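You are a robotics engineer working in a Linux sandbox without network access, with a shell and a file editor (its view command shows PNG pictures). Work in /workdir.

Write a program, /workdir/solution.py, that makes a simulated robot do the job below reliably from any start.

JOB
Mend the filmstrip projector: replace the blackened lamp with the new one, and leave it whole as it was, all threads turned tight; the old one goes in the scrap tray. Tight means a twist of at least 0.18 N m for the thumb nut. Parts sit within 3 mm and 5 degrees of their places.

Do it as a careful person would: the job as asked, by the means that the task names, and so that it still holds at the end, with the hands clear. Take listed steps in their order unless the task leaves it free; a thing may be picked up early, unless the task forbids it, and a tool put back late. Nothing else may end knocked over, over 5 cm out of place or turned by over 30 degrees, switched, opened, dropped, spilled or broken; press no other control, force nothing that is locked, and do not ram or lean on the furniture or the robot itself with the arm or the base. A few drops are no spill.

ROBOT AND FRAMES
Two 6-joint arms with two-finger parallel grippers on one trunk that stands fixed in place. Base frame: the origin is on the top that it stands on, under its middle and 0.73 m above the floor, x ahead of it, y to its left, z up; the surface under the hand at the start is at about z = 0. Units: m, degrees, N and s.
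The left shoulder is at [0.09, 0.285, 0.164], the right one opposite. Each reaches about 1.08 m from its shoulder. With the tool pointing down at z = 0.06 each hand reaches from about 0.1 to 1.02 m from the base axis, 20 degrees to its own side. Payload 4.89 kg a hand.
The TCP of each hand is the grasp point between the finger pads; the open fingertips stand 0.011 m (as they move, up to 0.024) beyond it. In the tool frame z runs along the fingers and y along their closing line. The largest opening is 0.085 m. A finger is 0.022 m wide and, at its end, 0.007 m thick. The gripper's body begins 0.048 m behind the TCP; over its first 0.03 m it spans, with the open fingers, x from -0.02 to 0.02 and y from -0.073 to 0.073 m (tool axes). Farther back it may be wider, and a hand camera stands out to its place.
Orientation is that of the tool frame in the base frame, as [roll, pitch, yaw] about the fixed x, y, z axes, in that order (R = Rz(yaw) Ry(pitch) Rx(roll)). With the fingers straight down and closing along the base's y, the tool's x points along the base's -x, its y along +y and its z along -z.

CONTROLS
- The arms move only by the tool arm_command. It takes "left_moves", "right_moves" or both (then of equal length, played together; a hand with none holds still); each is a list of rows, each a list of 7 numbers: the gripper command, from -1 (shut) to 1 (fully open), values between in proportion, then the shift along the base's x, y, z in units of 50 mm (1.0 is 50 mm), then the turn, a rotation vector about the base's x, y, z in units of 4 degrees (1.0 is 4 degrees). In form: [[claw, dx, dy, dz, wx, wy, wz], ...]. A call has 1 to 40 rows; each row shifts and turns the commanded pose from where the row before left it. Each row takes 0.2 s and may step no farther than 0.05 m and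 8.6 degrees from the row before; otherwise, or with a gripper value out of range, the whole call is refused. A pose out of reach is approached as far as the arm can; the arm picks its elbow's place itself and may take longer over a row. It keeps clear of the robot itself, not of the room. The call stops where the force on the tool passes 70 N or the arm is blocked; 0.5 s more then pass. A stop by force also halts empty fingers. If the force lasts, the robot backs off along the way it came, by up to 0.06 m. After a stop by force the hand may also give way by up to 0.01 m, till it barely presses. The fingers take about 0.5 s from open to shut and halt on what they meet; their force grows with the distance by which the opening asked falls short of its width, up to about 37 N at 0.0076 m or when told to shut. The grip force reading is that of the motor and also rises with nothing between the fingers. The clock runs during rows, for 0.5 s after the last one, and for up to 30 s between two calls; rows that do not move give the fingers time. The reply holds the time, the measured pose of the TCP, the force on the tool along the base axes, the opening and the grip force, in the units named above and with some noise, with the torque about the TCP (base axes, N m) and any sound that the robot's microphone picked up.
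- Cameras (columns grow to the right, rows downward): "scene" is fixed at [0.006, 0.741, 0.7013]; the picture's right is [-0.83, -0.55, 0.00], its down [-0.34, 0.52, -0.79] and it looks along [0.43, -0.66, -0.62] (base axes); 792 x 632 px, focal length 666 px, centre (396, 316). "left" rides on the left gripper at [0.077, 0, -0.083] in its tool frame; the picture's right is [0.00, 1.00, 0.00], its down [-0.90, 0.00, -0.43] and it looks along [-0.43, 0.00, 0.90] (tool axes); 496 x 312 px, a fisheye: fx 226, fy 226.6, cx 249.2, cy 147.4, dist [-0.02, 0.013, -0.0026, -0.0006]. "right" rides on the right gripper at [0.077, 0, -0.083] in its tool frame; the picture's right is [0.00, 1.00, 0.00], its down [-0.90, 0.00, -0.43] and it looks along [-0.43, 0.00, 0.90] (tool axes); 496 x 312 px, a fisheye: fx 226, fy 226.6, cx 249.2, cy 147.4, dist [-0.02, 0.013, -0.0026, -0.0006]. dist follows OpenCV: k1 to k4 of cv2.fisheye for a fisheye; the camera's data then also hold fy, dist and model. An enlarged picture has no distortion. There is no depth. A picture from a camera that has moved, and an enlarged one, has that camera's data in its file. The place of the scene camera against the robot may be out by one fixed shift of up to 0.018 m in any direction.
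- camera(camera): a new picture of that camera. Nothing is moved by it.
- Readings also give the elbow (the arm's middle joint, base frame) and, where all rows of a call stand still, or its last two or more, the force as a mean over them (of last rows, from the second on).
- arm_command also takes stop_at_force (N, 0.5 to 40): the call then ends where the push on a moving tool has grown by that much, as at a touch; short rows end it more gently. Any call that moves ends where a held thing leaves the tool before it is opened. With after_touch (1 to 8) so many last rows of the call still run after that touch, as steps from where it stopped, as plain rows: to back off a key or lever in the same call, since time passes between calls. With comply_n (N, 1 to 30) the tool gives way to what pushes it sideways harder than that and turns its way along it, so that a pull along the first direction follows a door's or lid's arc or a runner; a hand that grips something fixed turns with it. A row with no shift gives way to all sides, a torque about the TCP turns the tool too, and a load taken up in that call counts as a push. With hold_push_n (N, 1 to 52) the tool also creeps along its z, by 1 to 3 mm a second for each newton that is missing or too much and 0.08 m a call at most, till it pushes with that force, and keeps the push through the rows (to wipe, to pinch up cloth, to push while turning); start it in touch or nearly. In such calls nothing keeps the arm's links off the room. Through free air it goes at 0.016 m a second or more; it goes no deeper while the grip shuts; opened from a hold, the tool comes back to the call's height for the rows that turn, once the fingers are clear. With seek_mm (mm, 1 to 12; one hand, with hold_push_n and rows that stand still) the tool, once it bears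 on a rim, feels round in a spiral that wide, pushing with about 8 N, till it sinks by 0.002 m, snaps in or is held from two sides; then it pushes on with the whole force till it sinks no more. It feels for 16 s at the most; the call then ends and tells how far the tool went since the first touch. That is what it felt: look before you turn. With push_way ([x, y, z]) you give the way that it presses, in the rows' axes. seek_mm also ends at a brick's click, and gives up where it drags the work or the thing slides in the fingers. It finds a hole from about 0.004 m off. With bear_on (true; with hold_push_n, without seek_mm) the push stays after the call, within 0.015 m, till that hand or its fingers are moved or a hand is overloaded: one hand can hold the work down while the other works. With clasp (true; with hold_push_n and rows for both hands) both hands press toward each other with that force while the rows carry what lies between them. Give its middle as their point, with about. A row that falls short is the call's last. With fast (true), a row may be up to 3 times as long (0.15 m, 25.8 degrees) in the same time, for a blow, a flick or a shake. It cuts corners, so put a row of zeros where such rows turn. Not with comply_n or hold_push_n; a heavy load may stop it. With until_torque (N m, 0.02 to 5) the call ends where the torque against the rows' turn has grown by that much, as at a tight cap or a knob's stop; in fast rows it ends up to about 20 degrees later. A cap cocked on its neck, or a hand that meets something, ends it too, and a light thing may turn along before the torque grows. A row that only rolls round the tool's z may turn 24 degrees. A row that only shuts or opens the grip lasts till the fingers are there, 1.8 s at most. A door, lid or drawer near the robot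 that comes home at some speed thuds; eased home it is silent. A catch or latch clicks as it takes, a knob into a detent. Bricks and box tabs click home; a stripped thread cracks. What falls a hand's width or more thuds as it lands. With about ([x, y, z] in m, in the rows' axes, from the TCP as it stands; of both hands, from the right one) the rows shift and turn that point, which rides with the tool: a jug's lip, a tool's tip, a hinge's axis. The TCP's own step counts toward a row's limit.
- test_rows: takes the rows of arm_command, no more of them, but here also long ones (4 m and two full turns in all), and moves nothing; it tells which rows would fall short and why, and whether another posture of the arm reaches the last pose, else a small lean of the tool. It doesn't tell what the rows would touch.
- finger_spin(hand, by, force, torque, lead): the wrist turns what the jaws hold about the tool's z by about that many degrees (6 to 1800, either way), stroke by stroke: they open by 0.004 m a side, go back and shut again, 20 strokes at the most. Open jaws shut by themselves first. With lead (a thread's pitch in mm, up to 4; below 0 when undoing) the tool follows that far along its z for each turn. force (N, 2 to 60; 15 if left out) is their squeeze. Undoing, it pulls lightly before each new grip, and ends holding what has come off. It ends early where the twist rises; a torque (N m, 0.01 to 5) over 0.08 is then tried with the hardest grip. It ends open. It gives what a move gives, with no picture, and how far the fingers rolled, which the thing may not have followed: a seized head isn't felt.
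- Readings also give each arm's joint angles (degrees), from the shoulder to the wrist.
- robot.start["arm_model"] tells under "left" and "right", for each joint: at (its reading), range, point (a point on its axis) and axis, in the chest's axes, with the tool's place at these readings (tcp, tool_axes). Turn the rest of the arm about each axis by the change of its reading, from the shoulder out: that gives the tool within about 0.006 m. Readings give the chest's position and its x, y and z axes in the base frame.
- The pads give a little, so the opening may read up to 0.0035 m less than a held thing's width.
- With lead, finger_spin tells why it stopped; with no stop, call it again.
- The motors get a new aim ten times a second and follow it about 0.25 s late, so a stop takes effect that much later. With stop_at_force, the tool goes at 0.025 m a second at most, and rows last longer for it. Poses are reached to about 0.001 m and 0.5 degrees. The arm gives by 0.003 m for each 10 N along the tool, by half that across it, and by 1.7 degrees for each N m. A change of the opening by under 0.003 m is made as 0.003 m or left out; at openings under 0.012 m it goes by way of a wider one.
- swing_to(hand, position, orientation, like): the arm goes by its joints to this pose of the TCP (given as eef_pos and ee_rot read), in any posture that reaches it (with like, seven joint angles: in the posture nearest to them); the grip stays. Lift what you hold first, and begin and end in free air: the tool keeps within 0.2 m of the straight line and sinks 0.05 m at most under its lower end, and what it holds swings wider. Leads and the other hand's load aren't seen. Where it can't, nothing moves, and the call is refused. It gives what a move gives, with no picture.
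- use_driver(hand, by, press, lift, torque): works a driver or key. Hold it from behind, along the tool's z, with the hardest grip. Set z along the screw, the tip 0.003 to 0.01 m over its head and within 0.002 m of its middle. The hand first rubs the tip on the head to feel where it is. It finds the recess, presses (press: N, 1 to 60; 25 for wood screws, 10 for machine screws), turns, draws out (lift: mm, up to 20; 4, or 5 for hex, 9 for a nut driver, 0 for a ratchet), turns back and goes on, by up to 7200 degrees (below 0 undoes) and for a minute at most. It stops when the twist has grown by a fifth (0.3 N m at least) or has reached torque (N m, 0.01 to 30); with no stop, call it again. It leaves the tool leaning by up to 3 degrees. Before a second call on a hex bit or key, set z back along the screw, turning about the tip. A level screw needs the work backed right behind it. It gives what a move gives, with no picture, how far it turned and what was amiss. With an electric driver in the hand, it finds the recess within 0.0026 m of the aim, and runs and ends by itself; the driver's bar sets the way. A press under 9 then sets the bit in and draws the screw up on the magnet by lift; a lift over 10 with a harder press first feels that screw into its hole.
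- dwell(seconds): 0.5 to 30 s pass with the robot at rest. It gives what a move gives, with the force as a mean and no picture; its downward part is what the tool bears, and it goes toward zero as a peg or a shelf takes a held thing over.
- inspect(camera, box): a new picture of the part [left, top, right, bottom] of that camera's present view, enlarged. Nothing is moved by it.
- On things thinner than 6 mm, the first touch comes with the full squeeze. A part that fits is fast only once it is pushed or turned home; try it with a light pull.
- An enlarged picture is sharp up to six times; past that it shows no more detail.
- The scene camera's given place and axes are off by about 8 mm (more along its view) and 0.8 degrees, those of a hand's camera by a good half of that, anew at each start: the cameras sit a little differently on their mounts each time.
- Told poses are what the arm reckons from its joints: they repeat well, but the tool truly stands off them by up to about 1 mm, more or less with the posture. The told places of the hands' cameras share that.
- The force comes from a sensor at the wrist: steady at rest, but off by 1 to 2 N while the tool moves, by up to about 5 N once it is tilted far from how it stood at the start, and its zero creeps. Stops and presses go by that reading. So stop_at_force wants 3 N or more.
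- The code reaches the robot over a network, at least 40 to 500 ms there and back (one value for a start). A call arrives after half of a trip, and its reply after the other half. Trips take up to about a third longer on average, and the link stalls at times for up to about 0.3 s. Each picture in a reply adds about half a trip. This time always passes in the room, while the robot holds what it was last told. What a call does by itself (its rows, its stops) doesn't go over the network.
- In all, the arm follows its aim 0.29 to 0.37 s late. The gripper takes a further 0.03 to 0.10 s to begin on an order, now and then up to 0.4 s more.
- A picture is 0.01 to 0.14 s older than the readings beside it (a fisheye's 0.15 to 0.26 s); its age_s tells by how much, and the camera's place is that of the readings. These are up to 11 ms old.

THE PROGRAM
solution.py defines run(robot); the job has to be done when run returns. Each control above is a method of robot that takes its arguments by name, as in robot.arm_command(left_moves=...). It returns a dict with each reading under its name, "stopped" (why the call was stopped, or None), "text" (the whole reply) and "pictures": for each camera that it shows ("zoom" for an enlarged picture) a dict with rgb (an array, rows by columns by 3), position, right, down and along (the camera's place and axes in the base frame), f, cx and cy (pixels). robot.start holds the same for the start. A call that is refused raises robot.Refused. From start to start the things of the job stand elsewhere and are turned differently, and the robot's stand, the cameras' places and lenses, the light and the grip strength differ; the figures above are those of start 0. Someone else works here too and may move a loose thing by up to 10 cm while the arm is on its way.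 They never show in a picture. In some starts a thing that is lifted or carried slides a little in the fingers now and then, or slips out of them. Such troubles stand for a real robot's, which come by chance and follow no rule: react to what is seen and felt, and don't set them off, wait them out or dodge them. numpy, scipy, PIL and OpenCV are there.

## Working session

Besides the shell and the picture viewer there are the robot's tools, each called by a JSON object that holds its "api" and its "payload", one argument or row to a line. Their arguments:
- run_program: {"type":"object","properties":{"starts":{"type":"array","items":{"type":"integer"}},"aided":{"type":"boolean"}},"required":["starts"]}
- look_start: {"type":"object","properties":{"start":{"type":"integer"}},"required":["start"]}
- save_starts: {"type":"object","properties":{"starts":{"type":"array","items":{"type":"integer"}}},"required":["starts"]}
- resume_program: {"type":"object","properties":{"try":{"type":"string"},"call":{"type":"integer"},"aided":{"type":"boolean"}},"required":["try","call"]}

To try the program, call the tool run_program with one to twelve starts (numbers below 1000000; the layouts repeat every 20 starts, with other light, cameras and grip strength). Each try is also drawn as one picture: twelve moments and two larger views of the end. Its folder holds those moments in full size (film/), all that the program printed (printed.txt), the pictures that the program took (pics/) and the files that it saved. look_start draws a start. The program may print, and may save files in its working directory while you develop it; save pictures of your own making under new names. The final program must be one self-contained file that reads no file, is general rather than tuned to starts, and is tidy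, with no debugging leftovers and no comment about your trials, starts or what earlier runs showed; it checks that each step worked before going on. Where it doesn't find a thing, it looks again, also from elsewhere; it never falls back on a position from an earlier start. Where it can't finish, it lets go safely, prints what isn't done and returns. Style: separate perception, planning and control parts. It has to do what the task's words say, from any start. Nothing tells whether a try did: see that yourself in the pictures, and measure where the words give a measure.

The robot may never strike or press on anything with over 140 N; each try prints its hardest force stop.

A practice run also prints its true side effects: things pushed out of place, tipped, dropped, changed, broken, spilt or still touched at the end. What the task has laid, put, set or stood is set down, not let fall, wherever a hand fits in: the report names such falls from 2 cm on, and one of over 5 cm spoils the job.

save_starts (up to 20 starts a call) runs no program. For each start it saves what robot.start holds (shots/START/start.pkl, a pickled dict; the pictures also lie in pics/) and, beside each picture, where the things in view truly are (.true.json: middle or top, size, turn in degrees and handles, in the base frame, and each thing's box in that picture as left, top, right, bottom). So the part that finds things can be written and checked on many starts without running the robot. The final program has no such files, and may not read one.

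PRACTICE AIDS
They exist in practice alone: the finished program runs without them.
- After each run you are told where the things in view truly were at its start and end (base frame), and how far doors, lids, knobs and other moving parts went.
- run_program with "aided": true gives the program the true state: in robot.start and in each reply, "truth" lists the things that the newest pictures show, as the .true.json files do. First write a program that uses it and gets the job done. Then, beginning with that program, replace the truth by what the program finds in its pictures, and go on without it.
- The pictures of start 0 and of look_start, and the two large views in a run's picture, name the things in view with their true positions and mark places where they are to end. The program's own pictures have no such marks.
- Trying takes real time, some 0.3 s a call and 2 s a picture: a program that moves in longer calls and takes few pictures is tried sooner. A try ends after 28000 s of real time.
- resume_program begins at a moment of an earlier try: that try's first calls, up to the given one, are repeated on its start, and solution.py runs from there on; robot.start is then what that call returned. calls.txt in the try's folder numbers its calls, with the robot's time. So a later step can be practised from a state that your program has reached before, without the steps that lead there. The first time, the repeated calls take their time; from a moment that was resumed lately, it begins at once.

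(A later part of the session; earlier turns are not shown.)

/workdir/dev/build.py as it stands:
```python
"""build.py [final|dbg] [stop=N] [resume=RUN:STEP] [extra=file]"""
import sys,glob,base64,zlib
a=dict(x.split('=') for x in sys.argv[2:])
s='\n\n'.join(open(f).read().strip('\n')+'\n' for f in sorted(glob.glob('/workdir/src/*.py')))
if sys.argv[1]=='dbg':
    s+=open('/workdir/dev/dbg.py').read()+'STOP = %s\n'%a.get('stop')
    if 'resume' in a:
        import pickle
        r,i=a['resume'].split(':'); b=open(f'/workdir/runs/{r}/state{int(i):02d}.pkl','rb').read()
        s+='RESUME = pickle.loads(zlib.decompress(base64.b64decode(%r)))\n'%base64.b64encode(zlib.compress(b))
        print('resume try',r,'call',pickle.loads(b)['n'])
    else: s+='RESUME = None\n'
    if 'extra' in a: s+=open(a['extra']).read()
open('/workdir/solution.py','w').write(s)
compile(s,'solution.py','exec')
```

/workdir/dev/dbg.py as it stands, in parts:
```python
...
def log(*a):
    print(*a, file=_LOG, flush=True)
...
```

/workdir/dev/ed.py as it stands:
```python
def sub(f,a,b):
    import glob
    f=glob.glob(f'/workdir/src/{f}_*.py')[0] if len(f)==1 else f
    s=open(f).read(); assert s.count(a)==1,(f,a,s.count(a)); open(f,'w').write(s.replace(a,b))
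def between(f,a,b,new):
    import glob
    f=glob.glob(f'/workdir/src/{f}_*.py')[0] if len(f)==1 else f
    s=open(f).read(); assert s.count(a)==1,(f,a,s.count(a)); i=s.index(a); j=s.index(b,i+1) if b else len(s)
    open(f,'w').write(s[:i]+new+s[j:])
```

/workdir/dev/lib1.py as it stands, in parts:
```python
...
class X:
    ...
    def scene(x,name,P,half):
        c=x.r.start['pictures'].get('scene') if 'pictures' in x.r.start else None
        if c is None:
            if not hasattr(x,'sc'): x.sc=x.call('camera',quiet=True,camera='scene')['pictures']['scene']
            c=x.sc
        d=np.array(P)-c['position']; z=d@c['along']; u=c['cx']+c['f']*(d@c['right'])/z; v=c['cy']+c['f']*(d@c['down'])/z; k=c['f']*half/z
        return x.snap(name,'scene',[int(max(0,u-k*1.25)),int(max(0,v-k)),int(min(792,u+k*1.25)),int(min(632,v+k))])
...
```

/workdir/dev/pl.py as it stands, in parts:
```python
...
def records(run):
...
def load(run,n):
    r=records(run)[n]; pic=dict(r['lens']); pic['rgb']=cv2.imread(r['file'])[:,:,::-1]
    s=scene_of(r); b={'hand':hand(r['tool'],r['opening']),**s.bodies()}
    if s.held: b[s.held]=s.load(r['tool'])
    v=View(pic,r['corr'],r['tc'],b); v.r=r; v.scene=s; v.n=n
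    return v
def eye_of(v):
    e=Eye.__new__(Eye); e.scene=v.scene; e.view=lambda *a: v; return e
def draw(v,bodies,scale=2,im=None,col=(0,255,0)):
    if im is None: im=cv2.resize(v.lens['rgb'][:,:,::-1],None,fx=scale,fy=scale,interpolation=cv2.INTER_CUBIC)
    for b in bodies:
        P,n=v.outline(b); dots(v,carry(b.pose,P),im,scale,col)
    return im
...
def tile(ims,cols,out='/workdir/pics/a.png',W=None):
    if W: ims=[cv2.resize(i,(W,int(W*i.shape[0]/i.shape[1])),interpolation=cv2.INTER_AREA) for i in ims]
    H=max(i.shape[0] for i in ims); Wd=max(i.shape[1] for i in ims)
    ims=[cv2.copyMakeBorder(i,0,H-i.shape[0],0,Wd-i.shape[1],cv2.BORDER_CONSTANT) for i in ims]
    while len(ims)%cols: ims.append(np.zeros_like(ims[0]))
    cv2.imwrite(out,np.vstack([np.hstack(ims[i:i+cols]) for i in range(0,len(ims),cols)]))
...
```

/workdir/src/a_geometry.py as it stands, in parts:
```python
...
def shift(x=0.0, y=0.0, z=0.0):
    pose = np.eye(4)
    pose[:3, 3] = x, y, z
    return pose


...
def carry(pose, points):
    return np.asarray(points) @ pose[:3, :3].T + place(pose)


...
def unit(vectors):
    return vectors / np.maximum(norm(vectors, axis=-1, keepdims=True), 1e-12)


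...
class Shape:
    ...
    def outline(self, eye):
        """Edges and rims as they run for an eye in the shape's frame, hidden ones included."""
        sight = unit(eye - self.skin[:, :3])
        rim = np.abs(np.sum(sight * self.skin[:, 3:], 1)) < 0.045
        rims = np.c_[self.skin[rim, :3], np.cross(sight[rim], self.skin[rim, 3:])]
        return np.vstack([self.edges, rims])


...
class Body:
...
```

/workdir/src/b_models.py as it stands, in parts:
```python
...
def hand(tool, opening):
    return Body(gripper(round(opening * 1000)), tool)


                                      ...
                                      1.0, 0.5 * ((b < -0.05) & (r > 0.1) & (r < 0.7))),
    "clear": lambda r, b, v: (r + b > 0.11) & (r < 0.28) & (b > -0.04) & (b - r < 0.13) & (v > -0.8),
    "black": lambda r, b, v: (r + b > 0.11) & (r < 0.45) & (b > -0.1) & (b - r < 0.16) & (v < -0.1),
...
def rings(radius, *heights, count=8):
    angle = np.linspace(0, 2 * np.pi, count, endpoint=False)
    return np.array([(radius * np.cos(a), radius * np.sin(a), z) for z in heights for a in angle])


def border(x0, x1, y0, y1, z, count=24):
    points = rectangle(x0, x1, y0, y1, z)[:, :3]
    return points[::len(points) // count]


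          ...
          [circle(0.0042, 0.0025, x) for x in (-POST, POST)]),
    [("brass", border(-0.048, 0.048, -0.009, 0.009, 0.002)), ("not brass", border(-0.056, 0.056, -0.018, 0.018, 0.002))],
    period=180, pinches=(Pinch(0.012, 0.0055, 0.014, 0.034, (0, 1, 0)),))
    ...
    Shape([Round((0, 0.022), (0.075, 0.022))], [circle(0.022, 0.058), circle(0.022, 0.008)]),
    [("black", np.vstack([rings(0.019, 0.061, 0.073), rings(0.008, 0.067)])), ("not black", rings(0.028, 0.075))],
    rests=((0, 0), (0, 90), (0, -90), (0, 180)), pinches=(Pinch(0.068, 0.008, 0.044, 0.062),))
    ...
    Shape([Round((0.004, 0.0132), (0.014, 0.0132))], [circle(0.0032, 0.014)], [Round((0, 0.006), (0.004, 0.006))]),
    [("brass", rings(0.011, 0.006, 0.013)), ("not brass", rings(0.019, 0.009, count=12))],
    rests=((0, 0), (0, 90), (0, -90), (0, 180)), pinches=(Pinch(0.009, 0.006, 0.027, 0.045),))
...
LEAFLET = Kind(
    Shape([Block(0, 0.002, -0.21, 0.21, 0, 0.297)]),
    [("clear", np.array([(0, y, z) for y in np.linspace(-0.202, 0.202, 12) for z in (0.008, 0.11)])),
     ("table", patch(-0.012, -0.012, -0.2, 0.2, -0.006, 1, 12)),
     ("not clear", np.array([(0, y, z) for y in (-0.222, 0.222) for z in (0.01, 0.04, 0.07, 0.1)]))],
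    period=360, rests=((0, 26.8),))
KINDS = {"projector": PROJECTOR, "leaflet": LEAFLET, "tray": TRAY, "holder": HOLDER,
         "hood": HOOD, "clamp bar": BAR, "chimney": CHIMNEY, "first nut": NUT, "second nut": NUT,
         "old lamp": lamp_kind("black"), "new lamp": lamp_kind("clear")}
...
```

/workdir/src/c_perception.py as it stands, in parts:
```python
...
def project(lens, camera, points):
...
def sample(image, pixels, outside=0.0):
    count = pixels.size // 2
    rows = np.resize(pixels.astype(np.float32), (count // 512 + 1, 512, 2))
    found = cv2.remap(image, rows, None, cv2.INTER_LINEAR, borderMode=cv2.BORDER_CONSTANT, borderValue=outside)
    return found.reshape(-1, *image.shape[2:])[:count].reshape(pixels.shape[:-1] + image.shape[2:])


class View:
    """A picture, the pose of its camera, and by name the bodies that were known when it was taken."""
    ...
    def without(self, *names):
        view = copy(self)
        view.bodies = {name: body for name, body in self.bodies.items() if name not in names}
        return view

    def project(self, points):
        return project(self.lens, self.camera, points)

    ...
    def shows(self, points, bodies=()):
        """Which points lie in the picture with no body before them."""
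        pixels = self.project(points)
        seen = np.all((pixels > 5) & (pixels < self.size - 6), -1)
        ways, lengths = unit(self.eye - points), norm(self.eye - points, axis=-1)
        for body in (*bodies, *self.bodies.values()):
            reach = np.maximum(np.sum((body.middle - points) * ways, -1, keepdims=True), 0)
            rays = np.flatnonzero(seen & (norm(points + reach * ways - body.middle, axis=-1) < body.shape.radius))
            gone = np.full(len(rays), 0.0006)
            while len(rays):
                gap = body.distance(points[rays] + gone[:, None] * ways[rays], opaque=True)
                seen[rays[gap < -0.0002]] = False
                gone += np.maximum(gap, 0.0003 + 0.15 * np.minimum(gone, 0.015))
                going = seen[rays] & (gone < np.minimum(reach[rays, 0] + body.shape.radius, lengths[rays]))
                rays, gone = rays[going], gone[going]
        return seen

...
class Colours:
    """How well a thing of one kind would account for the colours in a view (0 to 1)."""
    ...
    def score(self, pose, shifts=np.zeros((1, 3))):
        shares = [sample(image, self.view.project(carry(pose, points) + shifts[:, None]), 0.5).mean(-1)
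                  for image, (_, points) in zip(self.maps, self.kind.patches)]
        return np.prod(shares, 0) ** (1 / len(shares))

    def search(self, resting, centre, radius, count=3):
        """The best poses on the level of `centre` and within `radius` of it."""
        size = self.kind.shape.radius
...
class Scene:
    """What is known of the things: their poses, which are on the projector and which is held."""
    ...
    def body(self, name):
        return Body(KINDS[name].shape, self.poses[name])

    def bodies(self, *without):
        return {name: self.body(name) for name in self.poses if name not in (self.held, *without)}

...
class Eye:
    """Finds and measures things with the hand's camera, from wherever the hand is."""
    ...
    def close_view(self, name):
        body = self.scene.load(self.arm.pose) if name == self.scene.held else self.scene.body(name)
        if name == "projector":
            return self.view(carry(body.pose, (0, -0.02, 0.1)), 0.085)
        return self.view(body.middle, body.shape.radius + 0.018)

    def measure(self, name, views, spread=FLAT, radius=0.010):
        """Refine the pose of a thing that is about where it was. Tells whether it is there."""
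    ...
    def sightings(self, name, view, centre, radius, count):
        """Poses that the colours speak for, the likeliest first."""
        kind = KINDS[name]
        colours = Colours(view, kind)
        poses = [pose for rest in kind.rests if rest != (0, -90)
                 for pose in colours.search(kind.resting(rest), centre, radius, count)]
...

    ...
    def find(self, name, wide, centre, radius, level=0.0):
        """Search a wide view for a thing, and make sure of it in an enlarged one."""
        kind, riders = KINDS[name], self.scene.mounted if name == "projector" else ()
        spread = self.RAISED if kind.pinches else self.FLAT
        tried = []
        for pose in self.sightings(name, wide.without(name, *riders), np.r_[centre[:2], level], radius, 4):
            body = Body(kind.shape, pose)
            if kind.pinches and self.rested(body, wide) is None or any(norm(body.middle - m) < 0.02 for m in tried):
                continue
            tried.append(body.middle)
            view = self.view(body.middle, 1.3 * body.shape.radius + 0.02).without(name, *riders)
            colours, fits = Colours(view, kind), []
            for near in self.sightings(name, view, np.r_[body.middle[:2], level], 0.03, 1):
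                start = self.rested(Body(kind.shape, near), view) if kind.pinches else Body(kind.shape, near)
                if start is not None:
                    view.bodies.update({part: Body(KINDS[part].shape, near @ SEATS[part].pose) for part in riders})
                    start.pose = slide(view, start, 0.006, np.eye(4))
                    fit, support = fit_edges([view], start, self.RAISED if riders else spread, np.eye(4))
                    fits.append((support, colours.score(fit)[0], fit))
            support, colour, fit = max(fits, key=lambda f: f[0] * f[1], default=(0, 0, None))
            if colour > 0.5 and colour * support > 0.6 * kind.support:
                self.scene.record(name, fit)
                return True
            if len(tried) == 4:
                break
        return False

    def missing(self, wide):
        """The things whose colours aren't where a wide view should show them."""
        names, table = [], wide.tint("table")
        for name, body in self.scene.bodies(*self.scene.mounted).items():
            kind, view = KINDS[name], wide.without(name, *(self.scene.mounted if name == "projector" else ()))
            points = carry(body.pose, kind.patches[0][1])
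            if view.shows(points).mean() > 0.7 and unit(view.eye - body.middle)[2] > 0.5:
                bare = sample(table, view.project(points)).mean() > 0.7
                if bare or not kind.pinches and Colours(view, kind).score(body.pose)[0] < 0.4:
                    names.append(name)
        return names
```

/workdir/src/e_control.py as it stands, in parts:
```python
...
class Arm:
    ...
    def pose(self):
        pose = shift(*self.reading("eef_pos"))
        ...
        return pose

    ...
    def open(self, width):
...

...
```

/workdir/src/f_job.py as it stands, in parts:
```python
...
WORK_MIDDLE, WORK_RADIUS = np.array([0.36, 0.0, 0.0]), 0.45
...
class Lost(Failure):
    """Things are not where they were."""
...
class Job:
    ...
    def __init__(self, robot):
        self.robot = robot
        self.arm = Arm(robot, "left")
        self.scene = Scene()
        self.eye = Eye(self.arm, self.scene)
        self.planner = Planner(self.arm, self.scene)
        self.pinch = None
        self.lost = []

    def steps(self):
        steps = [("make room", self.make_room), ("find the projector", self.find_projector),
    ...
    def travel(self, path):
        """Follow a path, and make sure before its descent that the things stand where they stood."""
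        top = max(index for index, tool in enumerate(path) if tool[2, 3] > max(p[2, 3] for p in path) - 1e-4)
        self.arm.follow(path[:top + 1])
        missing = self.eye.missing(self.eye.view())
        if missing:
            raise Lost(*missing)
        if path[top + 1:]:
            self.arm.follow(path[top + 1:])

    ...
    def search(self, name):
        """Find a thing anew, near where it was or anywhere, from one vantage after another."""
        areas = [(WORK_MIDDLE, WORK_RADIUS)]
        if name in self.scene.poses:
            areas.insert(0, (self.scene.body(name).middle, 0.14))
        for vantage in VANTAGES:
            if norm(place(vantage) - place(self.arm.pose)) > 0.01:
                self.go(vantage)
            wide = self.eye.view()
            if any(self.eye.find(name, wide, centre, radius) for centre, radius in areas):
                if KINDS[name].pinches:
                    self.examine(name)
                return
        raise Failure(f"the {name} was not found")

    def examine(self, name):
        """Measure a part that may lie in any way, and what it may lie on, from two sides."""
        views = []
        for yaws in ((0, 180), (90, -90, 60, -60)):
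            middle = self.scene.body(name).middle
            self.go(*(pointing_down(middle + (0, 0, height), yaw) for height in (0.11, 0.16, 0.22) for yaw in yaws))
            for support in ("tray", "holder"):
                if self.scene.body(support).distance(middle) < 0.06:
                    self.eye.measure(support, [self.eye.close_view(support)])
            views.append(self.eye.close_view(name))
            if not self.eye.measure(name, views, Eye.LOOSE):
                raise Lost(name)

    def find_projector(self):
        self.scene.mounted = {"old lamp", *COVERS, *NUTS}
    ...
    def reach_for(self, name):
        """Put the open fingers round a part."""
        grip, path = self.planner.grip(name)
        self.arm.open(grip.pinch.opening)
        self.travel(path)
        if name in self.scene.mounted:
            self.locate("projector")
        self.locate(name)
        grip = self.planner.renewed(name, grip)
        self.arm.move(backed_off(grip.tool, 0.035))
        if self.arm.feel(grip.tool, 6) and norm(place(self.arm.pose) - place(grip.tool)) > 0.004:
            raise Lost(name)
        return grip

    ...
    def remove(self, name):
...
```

```bash
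cd /workdir && cat > /tmp/t.py <<'EOF'
exec(open('/workdir/dev/pl.py').read())
k=KINDS['new lamp']; ims=[]
for n in (46,91,111,116,120,125,107,121):
    v=load('015',n); b=v.scene.body('new lamp') if n<100 else Body(k.shape,shift(0.214,-0.094))
    c=v.colour-v.table_colour
    g=sample(c,v.project(carry(b.pose,k.patches[0][1]))); t=sample(c,v.project(rings(0.05,0,count=40)+b.middle*(1,1,0)))
    print(n,'glass r+b',np.percentile(g[:,0]+g[:,1],[10,30,50,90]).round(2),'b',np.percentile(g[:,1],[10,50,90]).round(2),'v',np.percentile(g[:,2],[10,50,90]).round(2),'| table',np.percentile(t[:,0]+t[:,1],[10,50,90]).round(2),np.percentile(t[:,2],[10,50,90]).round(2))
    if n in(111,116,120,125):
        ims.append(v.lens['rgb'][:,:,::-1]); ims.append(cv2.applyColorMap(np.uint8(np.clip((c[...,0]+c[...,1]+0.1)/0.4,0,1)*255),cv2.COLORMAP_JET))
tile(ims,2)
EOF
python /tmp/t.py
```

```text
46 glass r+b [0.14 0.17 0.18 0.19] b [0.02 0.07 0.09] v [0.2  0.27 0.33] | table [-0.    0.02  0.11] [-0.08  0.08  0.26]
91 glass r+b [0.13 0.15 0.16 0.18] b [0.08 0.1  0.11] v [0.14 0.3  0.41] | table [-0.01  0.01  0.14] [-0.17 -0.08  0.05]
111 glass r+b [0.07 0.11 0.12 0.15] b [0.03 0.07 0.08] v [-0.09  0.18  0.3 ] | table [-0.02 -0.01  0.04] [-0.02  0.04  0.09]
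116 glass r+b [0.05 0.08 0.11 0.16] b [-0.11  0.06  0.09] v [0.13 0.29 0.42] | table [-0.01  0.    0.02] [0.06 0.11 0.14]
120 glass r+b [-0.08  0.03  0.1   0.15] b [-0.15  0.06  0.09] v [0.4  0.51 0.63] | table [-0.    0.01  0.03] [0.27 0.29 0.33]
125 glass r+b [0.07 0.09 0.12 0.15] b [0.03 0.07 0.09] v [0.04 0.23 0.38] | table [-0.02 -0.01  0.02] [0.08 0.12 0.18]
107 glass r+b [0.09 0.11 0.13 0.17] b [0.03 0.06 0.08] v [-0.01  0.08  0.22] | table [-0.02  0.    0.03] [-0.2  -0.07  0.  ]
121 glass r+b [-0.19  0.07  0.12  0.14] b [-0.32  0.07  0.09] v [-0.05  0.17  0.52] | table [-0.01  0.01  0.04] [-0.09 -0.05 -0.01]
```

View /workdir/pics/a.png

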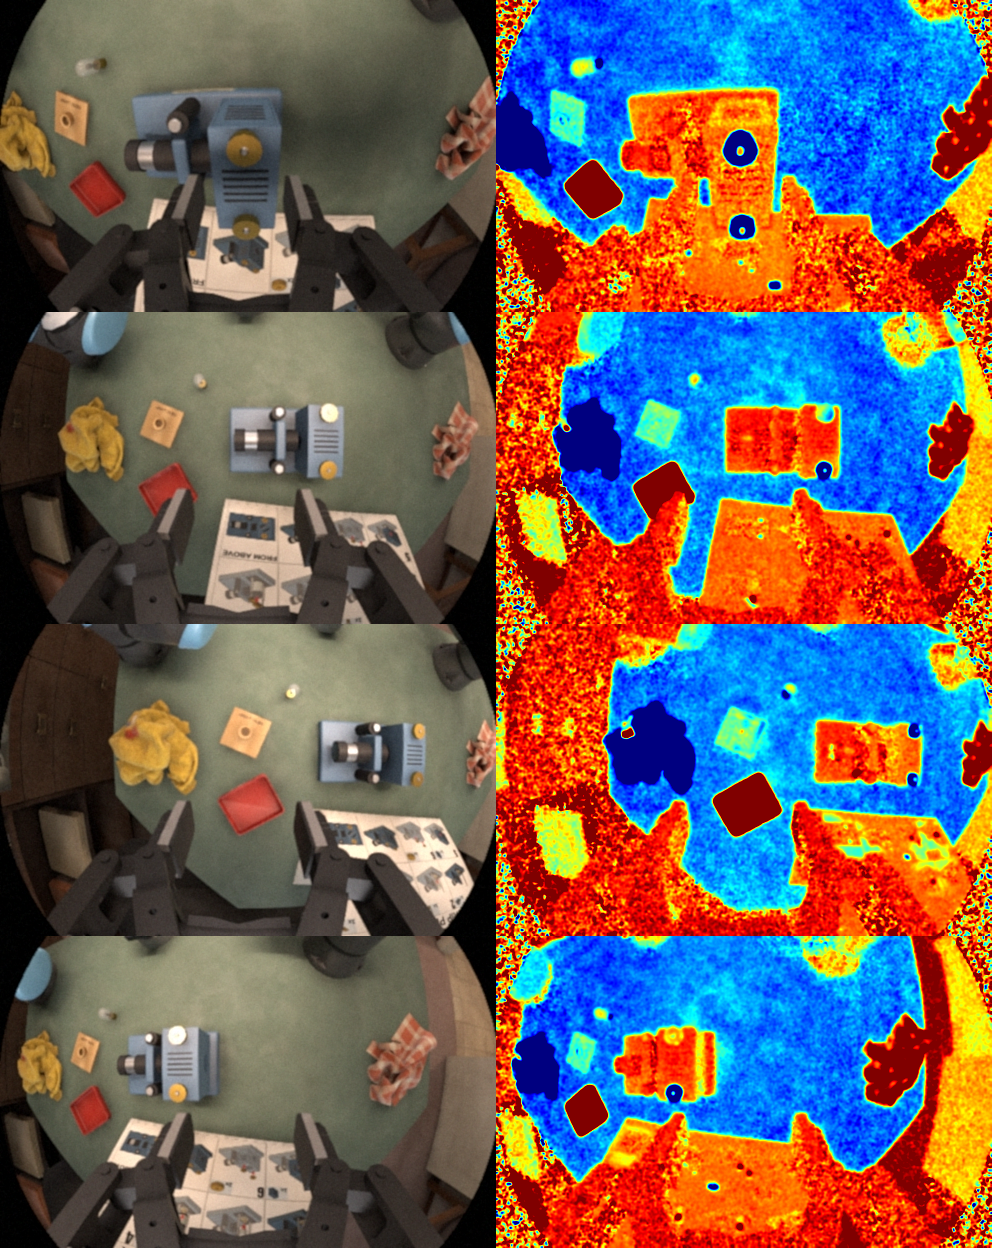

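```bash
cd /workdir && python - <<'EOF'
exec(open('dev/ed.py').read())
sub('b','"clear": lambda r, b, v: (r + b > 0.11)','"clear": lambda r, b, v: (r + b > 0.075)')
sub('b','''[("brass", border(-0.048, 0.048, -0.009, 0.009, 0.002)), ("not brass", border(-0.056, 0.056, -0.018, 0.018, 0.002))],''','''[("brass", border(-0.048, 0.048, -0.008, 0.008, 0.002))],''')
sub('b','''[("black", np.vstack([rings(0.019, 0.061, 0.073), rings(0.008, 0.067)])), ("not black", rings(0.028, 0.075))],''','''[("black", np.vstack([rings(0.019, 0.061, 0.073), rings(0.008, 0.067)]))],''')
sub('b','''[("brass", rings(0.011, 0.006, 0.013)), ("not brass", rings(0.019, 0.009, count=12))],''','''[("brass", rings(0.011, 0.006, 0.013))],''')
sub('c','''                  for image, (_, points) in zip(self.maps, self.kind.patches)]
''','''                  for image, (_, points) in zip(self.maps, self.kind.patches)]
        if self.kind.pinches:
            around = carry(pose, self.kind.shape.middle) + rings(self.kind.shape.radius + 0.006, 0, count=16)
            shares.append(1 - sample(self.maps[0], self.view.project(around + shifts[:, None]), 0.5).mean(-1))
''')
between('c','    def missing',None,'''    def missing(self, wide):
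        """The things whose colour isn't where a wide view should show it."""
        names = []
        for name, body in self.scene.bodies(*self.scene.mounted).items():
            view = wide.without(name, *(self.scene.mounted if name == "projector" else ()))
            tint, points = KINDS[name].patches[0]
            points = carry(body.pose, points)
            points = points[view.shows(points) & (unit(view.eye - points)[:, 2] > 0.5)]
            if len(points) > 10 and sample(view.tint(tint), view.project(points)).mean() < 0.3:
                names.append(name)
        return names
''')
EOF
python /tmp/t.py >/dev/null; cat > /tmp/t.py <<'EOF'
exec(open('/workdir/dev/pl.py').read())
R=records('015'); ims=[]
k=KINDS['new lamp']
for n,r in R.items():
    if 'dist' in r['lens'] and 'new lamp' in r['poses'] and r['held'] is None and n<130:
        v=load('015',n); b=v.scene.body('new lamp'); w=v.without('new lamp'); c=Colours(w,KINDS['new lamp'])
        sh=[sample(im,v.project(carry(b.pose,p)),0.5).mean() for im,(_,p) in zip(c.maps,c.kind.patches)]
        S=eye_of(v).sightings('new lamp',w,WORK_MIDDLE,WORK_RADIUS,4)
        print(n,np.round(sh,2),eye_of(v).missing(v),[('%.2f'%c.score(p)[0],round(1000*norm(carry(p,k.shape.middle)-b.middle))) for p in S[:5]])
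corr=pickle.load(open('/workdir/dev/corr.pkl','rb'))
for s in range(10):
    p,l=pickle.load(open(f'/workdir/runs/009_start{s}/005_over.pkl','rb'))
    T=shift(*l['left_eef_pos']); T[:3,:3]=Rotation.from_euler('xyz',l['left_ee_rot'],degrees=True).as_matrix()
    v=View(p,corr[s],None,{'hand':hand(T,0.085)}); v.scene=Scene(); e=eye_of(v)
    v.bodies['leaflet']=Body(LEAFLET.shape,e.sightings('leaflet',v,WORK_MIDDLE,WORK_RADIUS,1)[0])
    L=[t['centre'] for t in l['truth'] if t['name']=='new lamp' and 'centre' in t][0]
    S=e.sightings('new lamp',v,WORK_MIDDLE,WORK_RADIUS,4); c=Colours(v,k)
    print(s,[('%.2f'%c.score(p)[0],round(1000*norm(carry(p,k.shape.middle)-L))) for p in S[:5]])
    ims.append(np.uint8(np.stack([v.tint('black'),v.tint('clear'),v.tint('brass')],-1)*255))
tile(ims,4,W=400)
EOF
python /tmp/t.py
```

```text
40 [0.78 0.77] [] [('0.94', 14), ('0.79', 28), ('0.68', 305), ('0.65', 185), ('0.64', 186)]
43 [0.9  0.73] [] [('0.94', 12), ('0.75', 31), ('0.68', 241), ('0.66', 221), ('0.54', 204)]
46 [0.95 0.41] [] [('0.79', 12), ('0.77', 24), ('0.66', 226), ('0.65', 297), ('0.55', 258)]
50 [0.98 0.47] [] [('0.80', 11), ('0.77', 27), ('0.68', 281), ('0.64', 237), ('0.61', 20)]
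55 [0.91 0.72] [] [('0.93', 12), ('0.82', 171), ('0.80', 28), ('0.76', 152), ('0.67', 134)]
56 [0.91 0.7 ] [] [('0.91', 12), ('0.83', 171), ('0.83', 28), ('0.77', 152), ('0.68', 133)]
69 [1.   0.92] [] [('0.99', 11), ('0.78', 28), ('0.70', 20), ('0.64', 375), ('0.56', 510)]
91 [1.   0.57] [] [('0.96', 7), ('0.69', 23), ('0.66', 275), ('0.62', 329), ('0.48', 226)]
111 [0.85 0.44] [] [('0.84', 23), ('0.83', 6), ('0.67', 345), ('0.62', 409), ('0.56', 459)]
116 [0.61 0.36] [] [('0.75', 164), ('0.72', 150), ('0.68', 245), ('0.65', 3), ('0.64', 141)]
117 [0.66 0.38] [] [('0.88', 164), ('0.74', 137), ('0.68', 3), ('0.67', 152), ('0.67', 246)]
120 [0.5  0.65] [] [('0.79', 5), ('0.77', 180), ('0.75', 194), ('0.65', 165), ('0.64', 199)]
125 [0.72 0.26] [] [('0.68', 214), ('0.67', 23), ('0.67', 225), ('0.67', 5), ('0.65', 216)]
0 [('0.88', 3), ('0.76', 26), ('0.59', 252), ('0.51', 227)]
1 [('0.97', 13), ('0.90', 224), ('0.90', 241), ('0.79', 285), ('0.76', 204)]
2 [('0.94', 12), ('0.79', 28), ('0.78', 170), ('0.70', 304), ('0.70', 151)]
3 [('0.94', 1), ('0.79', 24), ('0.78', 289), ('0.73', 300), ('0.65', 254)]
4 [('0.91', 5), ('0.81', 208), ('0.80', 342), ('0.79', 223), ('0.79', 344)]
5 [('0.97', 13), ('0.90', 203), ('0.87', 221), ('0.81', 345), ('0.73', 249)]
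6 [('0.92', 261), ('0.91', 7), ('0.88', 246), ('0.79', 284), ('0.74', 227)]
7 [('0.94', 1), ('0.91', 242), ('0.89', 224), ('0.78', 291), ('0.77', 203)]
8 [('0.94', 14), ('0.85', 156), ('0.83', 175), ('0.80', 314), ('0.76', 316)]
9 [('0.94', 13), ('0.85', 168), ('0.82', 187), ('0.80', 329), ('0.75', 230)]
```

View /workdir/pics/a.png

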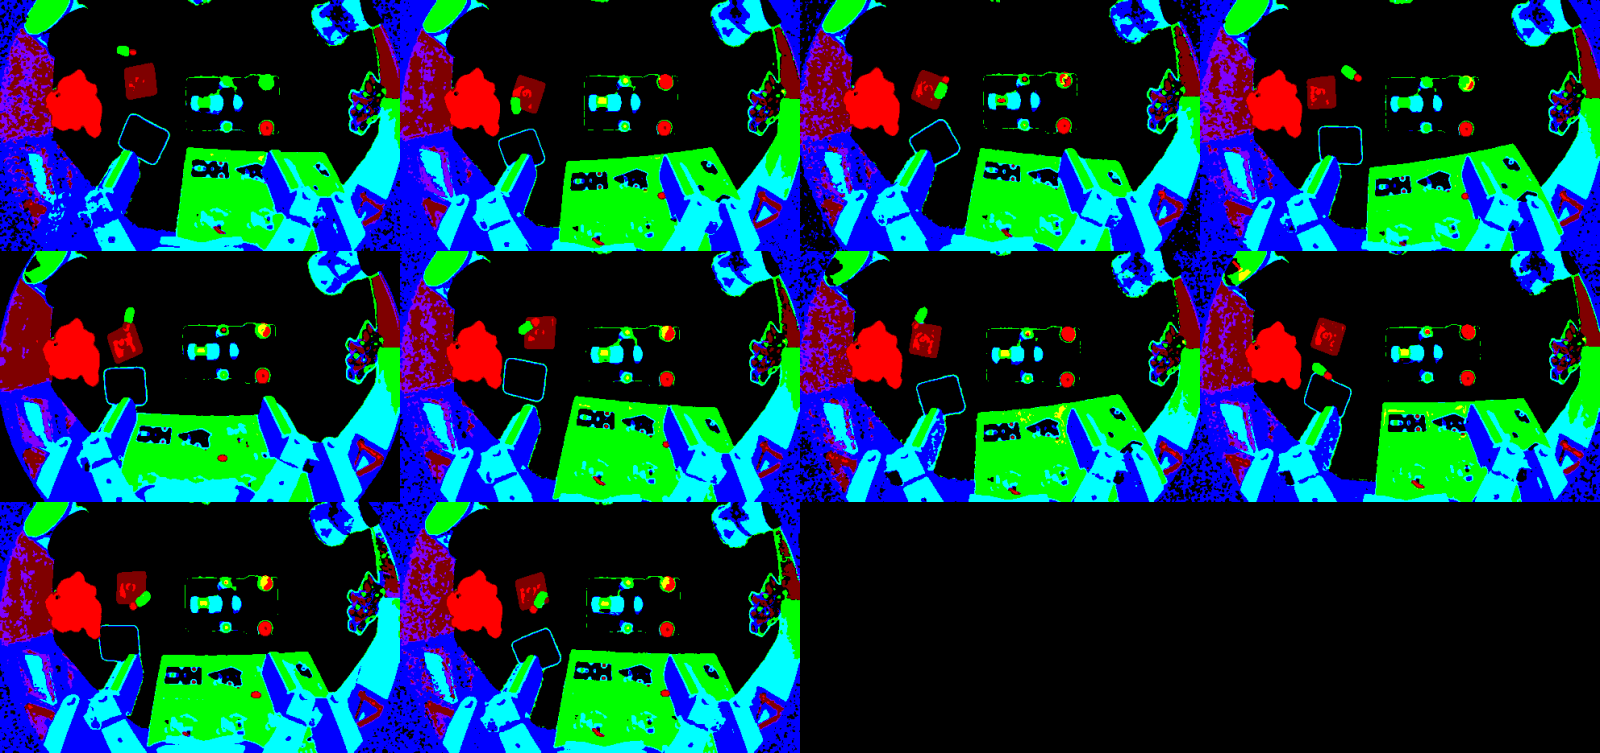

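```bash
cd /workdir && sed -i 's/np.r_\[centre\[:2\], level\], radius, 4)/np.r_[centre[:2], level], radius, 6)/' src/c_perception.py && python dev/build.py dbg resume=015_start2:5 && cat > dev/lg.sh <<'EOF'
#!/bin/bash
# lg.sh RUN [from] [to] : log without plain moves
f=$(ls -d /workdir/runs/$1*|head -1)/log.txt
grep -v '^[0-9]* arm.*w 0.0[0-9]* $' $f | sed -e 's/stopped in row [0-9]* (left hand): the force on the tool changed by as much as was asked.*/TOUCH/' -e 's/true yaw //' -e 's/the commanded pose.*//' | cut -c1-${W:-210} | sed -n "${2:-1},${3:-\$}p"
EOF
chmod +x dev/lg.sh
```

```text
resume try 015_start2 call 107
```

{"api": "resume_program", "payload": {
  "try": "015_start2",
  "call": 107,
  "aided": true
}}

```text
start 2: the program ran to its end; ended at 673 s after 127 calls; force stops 0; side effects: pj clamp is still touched; picture: runs/016_start2/film.png
truly, at the start (base frame, m): filmstrip projector middle [0.33, 0.065, 0.075], turned -90.0 degrees; lamp hood middle [0.33, 0.12, 0.082], turned -90.0 degrees; new lamp middle [0.292, -0.143, 0.023], turned 153.0 degrees; thumb nut middle [0.288, 0.12, 0.141], turned -90.0 degrees; thumb nut middle [0.372, 0.12, 0.141], turned -90.0 degrees; scrap tray top [0.44, -0.173, 0.004], turned -61.0 degrees; projector leaflet middle [0.576, 0.149, 0.133], turned -98.0 degrees; scrap tray middle [0.44, -0.173, 0.011], turned -61.0 degrees; lamp holder middle [0.294, -0.185, 0.011], turned -113.0 degrees
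truly, at the end (base frame, m): filmstrip projector middle [0.33, 0.065, 0.075], turned -90.0 degrees; lamp chimney middle [0.33, 0.12, 0.074], turned -90.0 degrees; brass clamp bar middle [0.214, -0.092, 0.118], turned -90.0 degrees; lamp hood middle [0.167, 0.016, 0.052], turned -90.0 degrees; new lamp middle [0.214, -0.094, 0.031], turned 131.0 degrees; thumb nut middle [0.183, 0.144, 0.007], turned -15.0 degrees; thumb nut middle [0.376, 0.209, 0.007], turned 165.0 degrees; blackened lamp middle [0.33, 0.12, 0.073], turned -90.0 degrees; scrap tray top [0.44, -0.173, 0.004], turned -61.0 degrees; lamp holder middle [0.294, -0.185, 0.011], turned -113.0 degrees; scrap tray middle [0.44, -0.173, 0.011], turned -61.0 degrees; yellow shirt middle [0.317, -0.379, 0.024], its own corners (two of the hem, then the upper outer ends) [[0.221, -0.366, 0.005], [0.403, -0.291, 0.003], [0.36, -0.354, 0.008], [0.323, -0.434, 0.003]], the middle of its top edge [0.293, -0.313, 0.001], 20% lying open; projector leaflet middle [0.576, 0.149, 0.133], turned -98.0 degrees
Trying to take the clamp bar off: the new lamp could not be seen in place.
Trying to take the clamp bar off: the new lamp could not be seen in place.
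Trying to take the clamp bar off: the new lamp could not be seen in place.
Trying to take the clamp bar off: the new lamp could not be seen in place.
Trying to take the clamp bar off: the new lamp could not be seen in place.
Not done: take the clamp bar off; take the chimney off; put the old lamp in the scrap tray; fit the new lamp; fit the chimney; fit the clamp bar; fit the hood; screw the first nut tight; screw the second nut tight; check the work
```

```bash
cd /workdir && dev/lg.sh 016 1 75
```

```text
== 5 take the first nut off after call 107 cpu 0
   measure 112 projector True sup 0.50 (330.0 120.1 0.1) yaw -0.1 tilt 0.0 moved [-0.3  0.2  0.1] ERR [-0.1  0.   0.1] -90.0 tilt 0 0.3s
   measure 113 first nut True sup 0.61 (288.5 120.0 134.2) yaw -1.0 tilt 0.0 moved [ 0.4 -0.1  0. ] ERR [ 0.5 -0.   0.2] -90.0 tilt 0 0.1s
115 arm 148.1 l [0.2887, 0.1194, 0.1613] [180.0, 0.1, -180.0] F [-0.3, -0.1, 0.3] w 0.0456 {'stop_at_force': 6}
116 fin 214.5 l [0.288, 0.1196, 0.1627] [-179.9, -0.4, -59.9] F [0.0, -0.4, 0.3] w 0.0407 {'by': -1800, 'force': 30, 'lead': np.float64(-1.0)} fingers rolled: -840.0 strokes: 6
   measure 117 first nut True sup 0.60 (287.9 120.5 135.9) yaw -4.8 tilt 0.0 moved [-0.6  0.5  0.1] ERR [-0.1  0.5 -0.1] 30.0 tilt 0 0.2s
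119 fin 291.6 l [0.2879, 0.1196, 0.1645] [179.9, -0.4, -59.6] F [-0.3, 0.1, -0.2] w 0.0407 {'by': -1800, 'force': 30, 'lead': np.float64(-1.0)} fingers rolled: -900.0 strokes: 6
   measure 120 first nut True sup 0.55 (287.5 121.1 137.7) yaw -7.6 tilt 0.0 moved [-0.4  0.6 -0. ] ERR [-0.4  1.1 -1.3] -150.0 tilt 0 0.1s
122 fin 338.7 l [0.2875, 0.12, 0.1706] [180.0, -0.3, -60.0] F [0.1, -0.5, 0.1] w 0.027 {'by': -1800, 'force': 30, 'lead': np.float64(-1.0)} fingers rolled: -540.0 strokes: 4 stopped: it has come off its thread 
   load 125 first nut True sup 0.60 moved [-0.6  0.  -1.6] [-0.  -0.5  0. ] ERR [0.6 0.3 0.5] 30.0 tilt 0 0.1s
   load 130 first nut True sup 0.59 moved [ 0. -0.  0.] [-0. -0. -0.] ERR [ 0.9 -0.1  0. ] -15.0 tilt 0 0.1s
132 arm 350.6 l [0.1833, 0.1437, 0.0249] [179.9, -0.6, -105.1] F [-0.2, -0.4, 0.4] w 0.027 {'stop_at_force': 4} TOUCH
   measure 135 first nut True sup 0.60 (183.4 144.2 -0.0) yaw 75.1 tilt 0.1 moved [-0.   0.1 -0. ] ERR [ 0.4  0.2 -0. ] -15.0 tilt 0 0.1s
== 6 take the second nut off after call 135 cpu 3
   measure 140 projector True sup 0.64 (329.8 120.0 0.1) yaw -0.1 tilt 0.1 moved [-0.1 -0.  -0. ] ERR [-0.2 -0.   0.1] -90.0 tilt 0 0.9s
   measure 141 second nut True sup 0.60 (372.2 120.0 134.1) yaw -0.3 tilt 0.1 moved [0.3 0.1 0. ] ERR [ 1.2 -0.   0.1] -90.0 tilt 0 0.2s
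143 arm 366.3 l [0.3724, 0.1193, 0.1609] [-179.8, 0.2, 180.0] F [-0.2, -0.4, 0.3] w 0.0445 {'stop_at_force': 6}
144 fin 432.3 l [0.3718, 0.1198, 0.1631] [-179.6, 0.4, -49.7] F [-0.5, 0.0, 0.1] w 0.0407 {'by': -1800, 'force': 30, 'lead': np.float64(-1.0)} fingers rolled: -850.0 strokes: 6
   measure 145 second nut True sup 0.61 (371.8 120.7 136.4) yaw -1.4 tilt 0.1 moved [-0.4  0.7  0.1] ERR [-0.2  0.7  0.4] 41.0 tilt 0 0.1s
147 fin 510.6 l [0.3717, 0.1195, 0.1656] [-179.3, 0.0, -59.7] F [-0.2, -0.1, 0.2] w 0.0407 {'by': -1800, 'force': 30, 'lead': np.float64(-1.0)} fingers rolled: -890.0 strokes: 6
   measure 148 second nut True sup 0.64 (371.9 120.4 138.8) yaw 0.1 tilt 0.1 moved [ 0.  -0.3  0. ] ERR [-0.1  0.4 -0.2] -149.0 tilt 0 0.1s
150 fin 557.6 l [0.3715, 0.1199, 0.1715] [179.9, -0.2, -60.1] F [0.2, -0.8, -0.4] w 0.027 {'by': -1800, 'force': 30, 'lead': np.float64(-1.0)} fingers rolled: -540.0 strokes: 4 stopped: it has come off its thre
   load 153 second nut True sup 0.59 moved [-0.6 -0.  -1. ] [-0.  -0.3 -0. ] ERR [0.7 0.5 0.5] 30.0 tilt 0 0.1s
   load 158 second nut True sup 0.59 moved [-0. -0.  0.] [-0.  -0.5 -0. ] ERR [ 0.3 -0.2 -0. ] 165.0 tilt 0 0.1s
160 arm 573.8 l [0.3763, 0.2084, 0.0261] [179.9, -1.2, 75.1] F [0.6, 0.0, 0.5] w 0.027 {'stop_at_force': 4} TOUCH
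   measure 163 second nut True sup 0.59 (376.3 208.9 0.0) yaw -103.6 tilt 0.4 moved [0.1 0.5 0. ] ERR [ 0.2 -0.1  0. ] 165.0 tilt 0 0.1s
== 7 take the hood off after call 163 cpu 5
   measure 168 projector True sup 0.58 (330.3 120.0 0.1) yaw -0.3 tilt 0.0 moved [ 0.5 -0.  -0. ] ERR [ 0.1 -0.   0.1] -90.0 tilt 0 0.4s
   measure 169 hood True sup 0.86 (330.3 120.2 30.1) yaw -0.1 tilt 0.0 moved [-0.   0.2  0. ] ERR [0.3 0.1 0.1] -90.0 tilt 0 0.1s
171 arm 589.7 l [0.3307, 0.1196, 0.1348] [179.8, 0.0, -179.9] F [0.3, -0.4, 0.0] w 0.0809 {'stop_at_force': 6}
   load 174 hood True sup 0.79 moved [ 0.1 -0.1 -0.2] [0.1 0.  0.3] ERR [ 0.7  0.2 -0.1] -90.0 tilt 0 0.1s
   load 179 hood True sup 0.83 moved [ 0.   0.  -0.2] [ 0.  -0.1 -0.1] ERR [ 0.7 -0.4  0.7] -90.0 tilt 0 0.1s
181 arm 605.0 l [0.1682, 0.0163, 0.1052] [179.8, -0.1, -179.9] F [-0.3, -0.3, -1.7] w 0.0581 {'stop_at_force': 4} TOUCH
   measure 184 hood True sup 0.86 (167.7 16.3 0.3) yaw -0.1 tilt 0.2 moved [ 0.  -0.3  0.3] ERR [0.6 0.2 0.3] -90.0 tilt 0 0.1s
== 8 take the clamp bar off after call 184 cpu 6
   measure 189 projector True sup 0.54 (329.9 120.0 0.2) yaw -0.2 tilt 0.0 moved [-0.4  0.   0.1] ERR [-0.3 -0.   0.2] -90.0 tilt 0 0.4s
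   measure 190 clamp bar True sup 0.71 (330.6 120.0 112.2) yaw -0.1 tilt 0.0 moved [ 0.6  0.1 -0. ] ERR [0.6 0.  0.2] -90.0 tilt 0 0.1s
192 arm 619.2 l [0.3303, 0.1209, 0.1422] [-179.8, 0.4, 179.7] F [-0.3, -1.0, 0.4] w 0.0338 {'stop_at_force': 6}
   load 195 clamp bar True sup 0.60 moved [-0.5  0.1  0.3] [-0.  -0.1  0.1] ERR [ 0.9 -0.2  0.1] -90.0 tilt 0 0.1s
!! FAIL Lost the new lamp could not be seen in place ['remove', 'park', 'put_down', 'travel']
   find new lamp True [(204, 0.52), (204, 0.15)] ('(213.8 -93.4 -1.6) yaw 0.5 tilt 0.1', 'ERR [-0.2  0.6 -1.6] 131.0 tilt 0') 0.2s
   measure 207 new lamp False sup 0.00 (213.8 -93.4 -1.6) yaw 0.5 tilt 0.1 moved [0. 0. 0.] ERR [-0.2  0.6 -1.6] 131.0 tilt 0 0.0s
!! FAIL Lost the new lamp could not be seen in place ['recover', 'search', 'examine']
   find new lamp True [(213, 0.53), (213, 0.12)] ('(214.1 -93.1 -0.9) yaw 0.4 tilt 0.1', 'ERR [ 0.2  0.9 -0.9] 131.0 tilt 0') 0.2s
   measure 216 new lamp False sup 0.00 (214.1 -93.1 -0.9) yaw 0.4 tilt 0.1 moved [0. 0. 0.] ERR [ 0.2  0.9 -0.9] 131.0 tilt 0 0.0s
!! FAIL Lost the new lamp could not be seen in place ['recover', 'search', 'examine']
   find new lamp True [(222, 0.53), (222, 0.13)] ('(213.7 -93.1 -1.4) yaw 0.3 tilt 0.1', 'ERR [-0.2  0.9 -1.4] 131.0 tilt 0') 0.2s
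   measure 225 new lamp False sup 0.00 (213.7 -93.1 -1.4) yaw 0.3 tilt 0.1 moved [0. 0. 0.] ERR [-0.2  0.9 -1.4] 131.0 tilt 0 0.0s
!! FAIL Lost the new lamp could not be seen in place ['recover', 'search', 'examine']
   find new lamp True [(231, 0.53), (231, 0.14)] ('(214.2 -93.0 -0.4) yaw 0.1 tilt 0.1', 'ERR [ 0.3  1.  -0.4] 131.0 tilt 0') 0.2s
   measure 234 new lamp False sup 0.00 (214.2 -93.0 -0.4) yaw 0.1 tilt 0.1 moved [0. 0. 0.] ERR [ 0.3  1.  -0.4] 131.0 tilt 0 0.0s
!! FAIL Lost the new lamp could not be seen in place ['recover', 'search', 'examine']
```

```bash
cd /workdir && cat > /tmp/t.py <<'EOF'
exec(open('/workdir/dev/pl.py').read())
R=records('016'); ims=[]
k=KINDS['new lamp']
for n,r in R.items():
    if 'dist' in r['lens'] and n<204:
        v=load('016',n); out=[]
        for name,body in v.scene.bodies(*v.scene.mounted).items():
            w=v.without(name,*(v.scene.mounted if name=='projector' else ())); tint,P=KINDS[name].patches[0]; P=carry(body.pose,P); P=P[w.shows(P)&(unit(v.eye-P)[:,2]>0.5)]
            if len(P)>10: out.append('%s %.2f'%(name[:8],sample(v.tint(tint),v.project(P)).mean()))
        print(n,out)
        if n>185: ims.append(draw(v,[v.scene.body('new lamp')],1.5))
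tile(ims,2)
EOF
python /tmp/t.py
```

```text
111 ['projecto 0.88', 'tray 0.98', 'holder 1.00', 'new lamp 0.88']
128 ['projecto 0.61']
139 ['projecto 0.96', 'leaflet 0.95', 'tray 1.00', 'holder 0.99', 'new lamp 0.72']
156 ['first nu 0.95', 'projecto 1.00', 'leaflet 0.94']
167 ['second n 1.00', 'projecto 0.92', 'leaflet 0.98', 'tray 1.00', 'holder 1.00', 'new lamp 0.87']
177 ['first nu 0.98', 'holder 0.98']
188 ['second n 1.00', 'projecto 0.96', 'tray 1.00', 'holder 0.99', 'new lamp 0.84']
198 ['second n 1.00', 'projecto 0.66', 'new lamp 0.11']
202 ['hood 1.00', 'second n 1.00', 'first nu 0.94', 'projecto 0.38', 'leaflet 1.00', 'tray 0.98', 'holder 1.00', 'new lamp 0.66']
203 ['hood 1.00', 'second n 1.00', 'first nu 0.97', 'projecto 0.38', 'leaflet 1.00', 'tray 0.98', 'holder 1.00', 'new lamp 0.68']
```

View /workdir/pics/a.png

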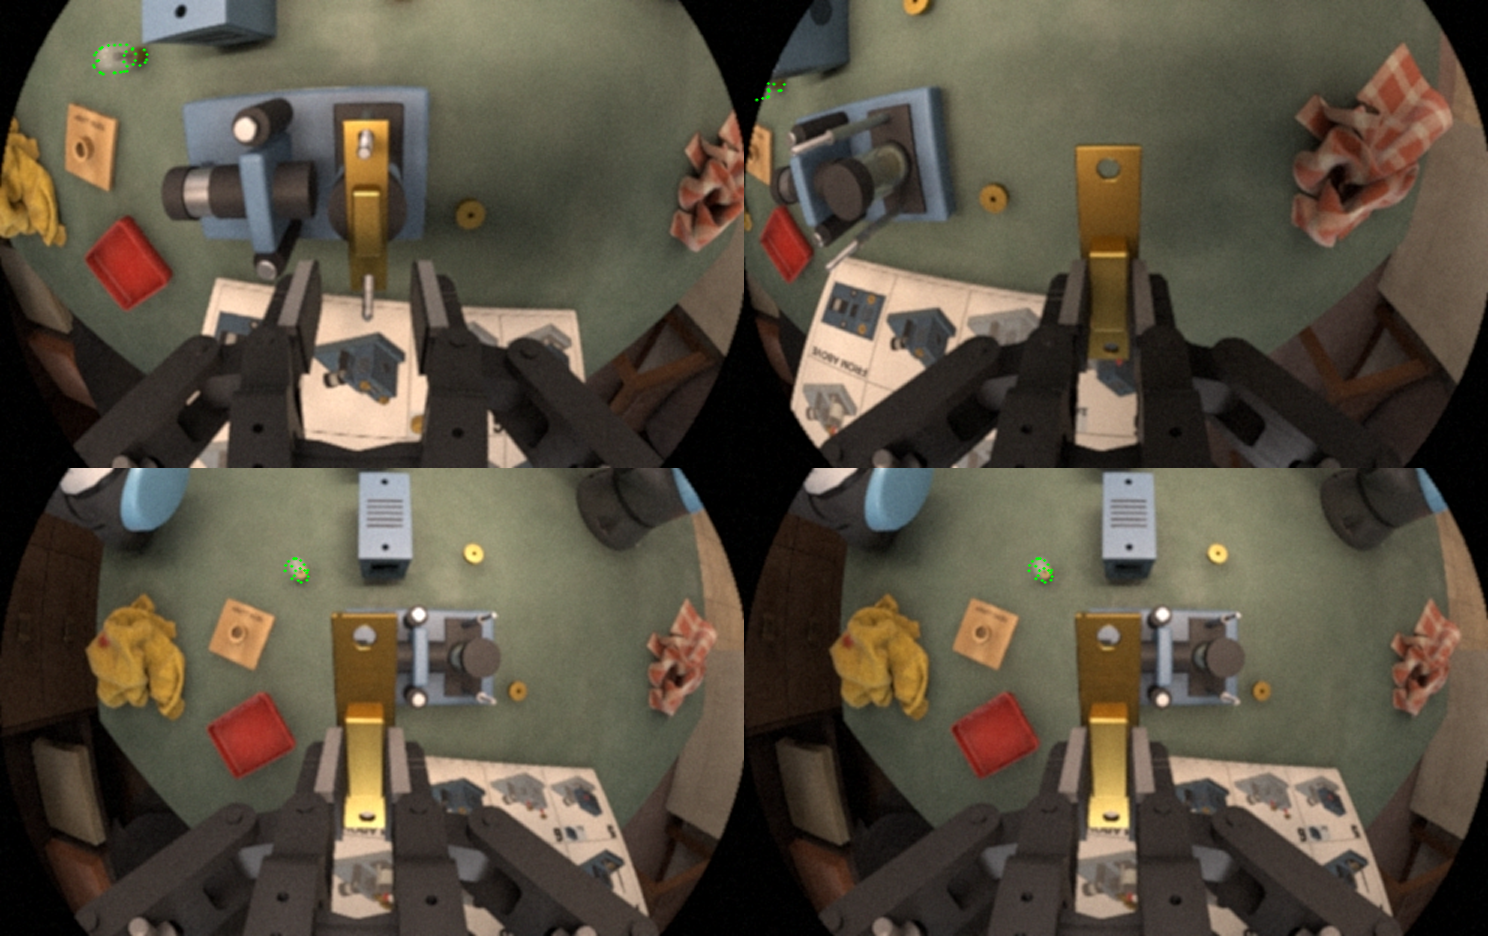

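```bash
cd /workdir && python - <<'EOF'
exec(open('dev/ed.py').read())
sub('c','''        seen = np.all((pixels > 5) & (pixels < self.size - 6), -1)
''','''        seen = np.all((pixels > 5) & (pixels < self.size - 6), -1)
        if "dist" in self.lens:
            seen &= norm(pixels - self.size / 2, axis=-1) < 0.46 * self.size[0]
''')
between('c','    def missing',None,'''    def missing(self):
        """The things that should be in sight but show neither their colour nor their outline."""
        names, wide = [], self.view()
        for name, body in self.scene.bodies(*self.scene.mounted).items():
            view = wide.without(name, *(self.scene.mounted if name == "projector" else ()))
            tint, points = KINDS[name].patches[0]
            points = carry(body.pose, points)
            points = points[view.shows(points) & (unit(view.eye - points)[:, 2] > 0.5)]
            faded = len(points) > 10 and sample(view.tint(tint), view.project(points)).mean() < 0.3
            if faded and not self.measure(name, [self.close_view(name)]):
                names.append(name)
        return names
''')
sub('f','missing = self.eye.missing(self.eye.view())','missing = self.eye.missing()')
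sub('f','self.eye.missing(self.eye.view())','self.eye.missing()')
sub('f','''                if KINDS[name].pinches:
                    self.examine(name)
''','''                self.rough.add(name)
''')
sub('f','''        self.lost = []
''','''        self.lost = []
        self.rough = set()
''')
sub('f','''            if not self.eye.measure(name, views, Eye.LOOSE):
                raise Lost(name)
''','''            if not self.eye.measure(name, views, Eye.LOOSE):
                raise Lost(name)
        self.rough.remove(name)
''')
sub('f','''        grip, path = self.planner.grip(name)
''','''        if name in self.rough:
            self.examine(name)
        grip, path = self.planner.grip(name)
''')
EOF
python dev/build.py dbg resume=016_start2:8
```

```text
resume try 016_start2 call 184
```

```bash
cd /workdir && sed -n '183,186p' runs/016_start2/calls.txt; wc -l runs/016_start2/calls.txt
```

```text
183 608.7 s arm_command
184 608.8 s inspect
185 609.1 s test_rows
186 610.6 s arm_command
234 runs/016_start2/calls.txt
```

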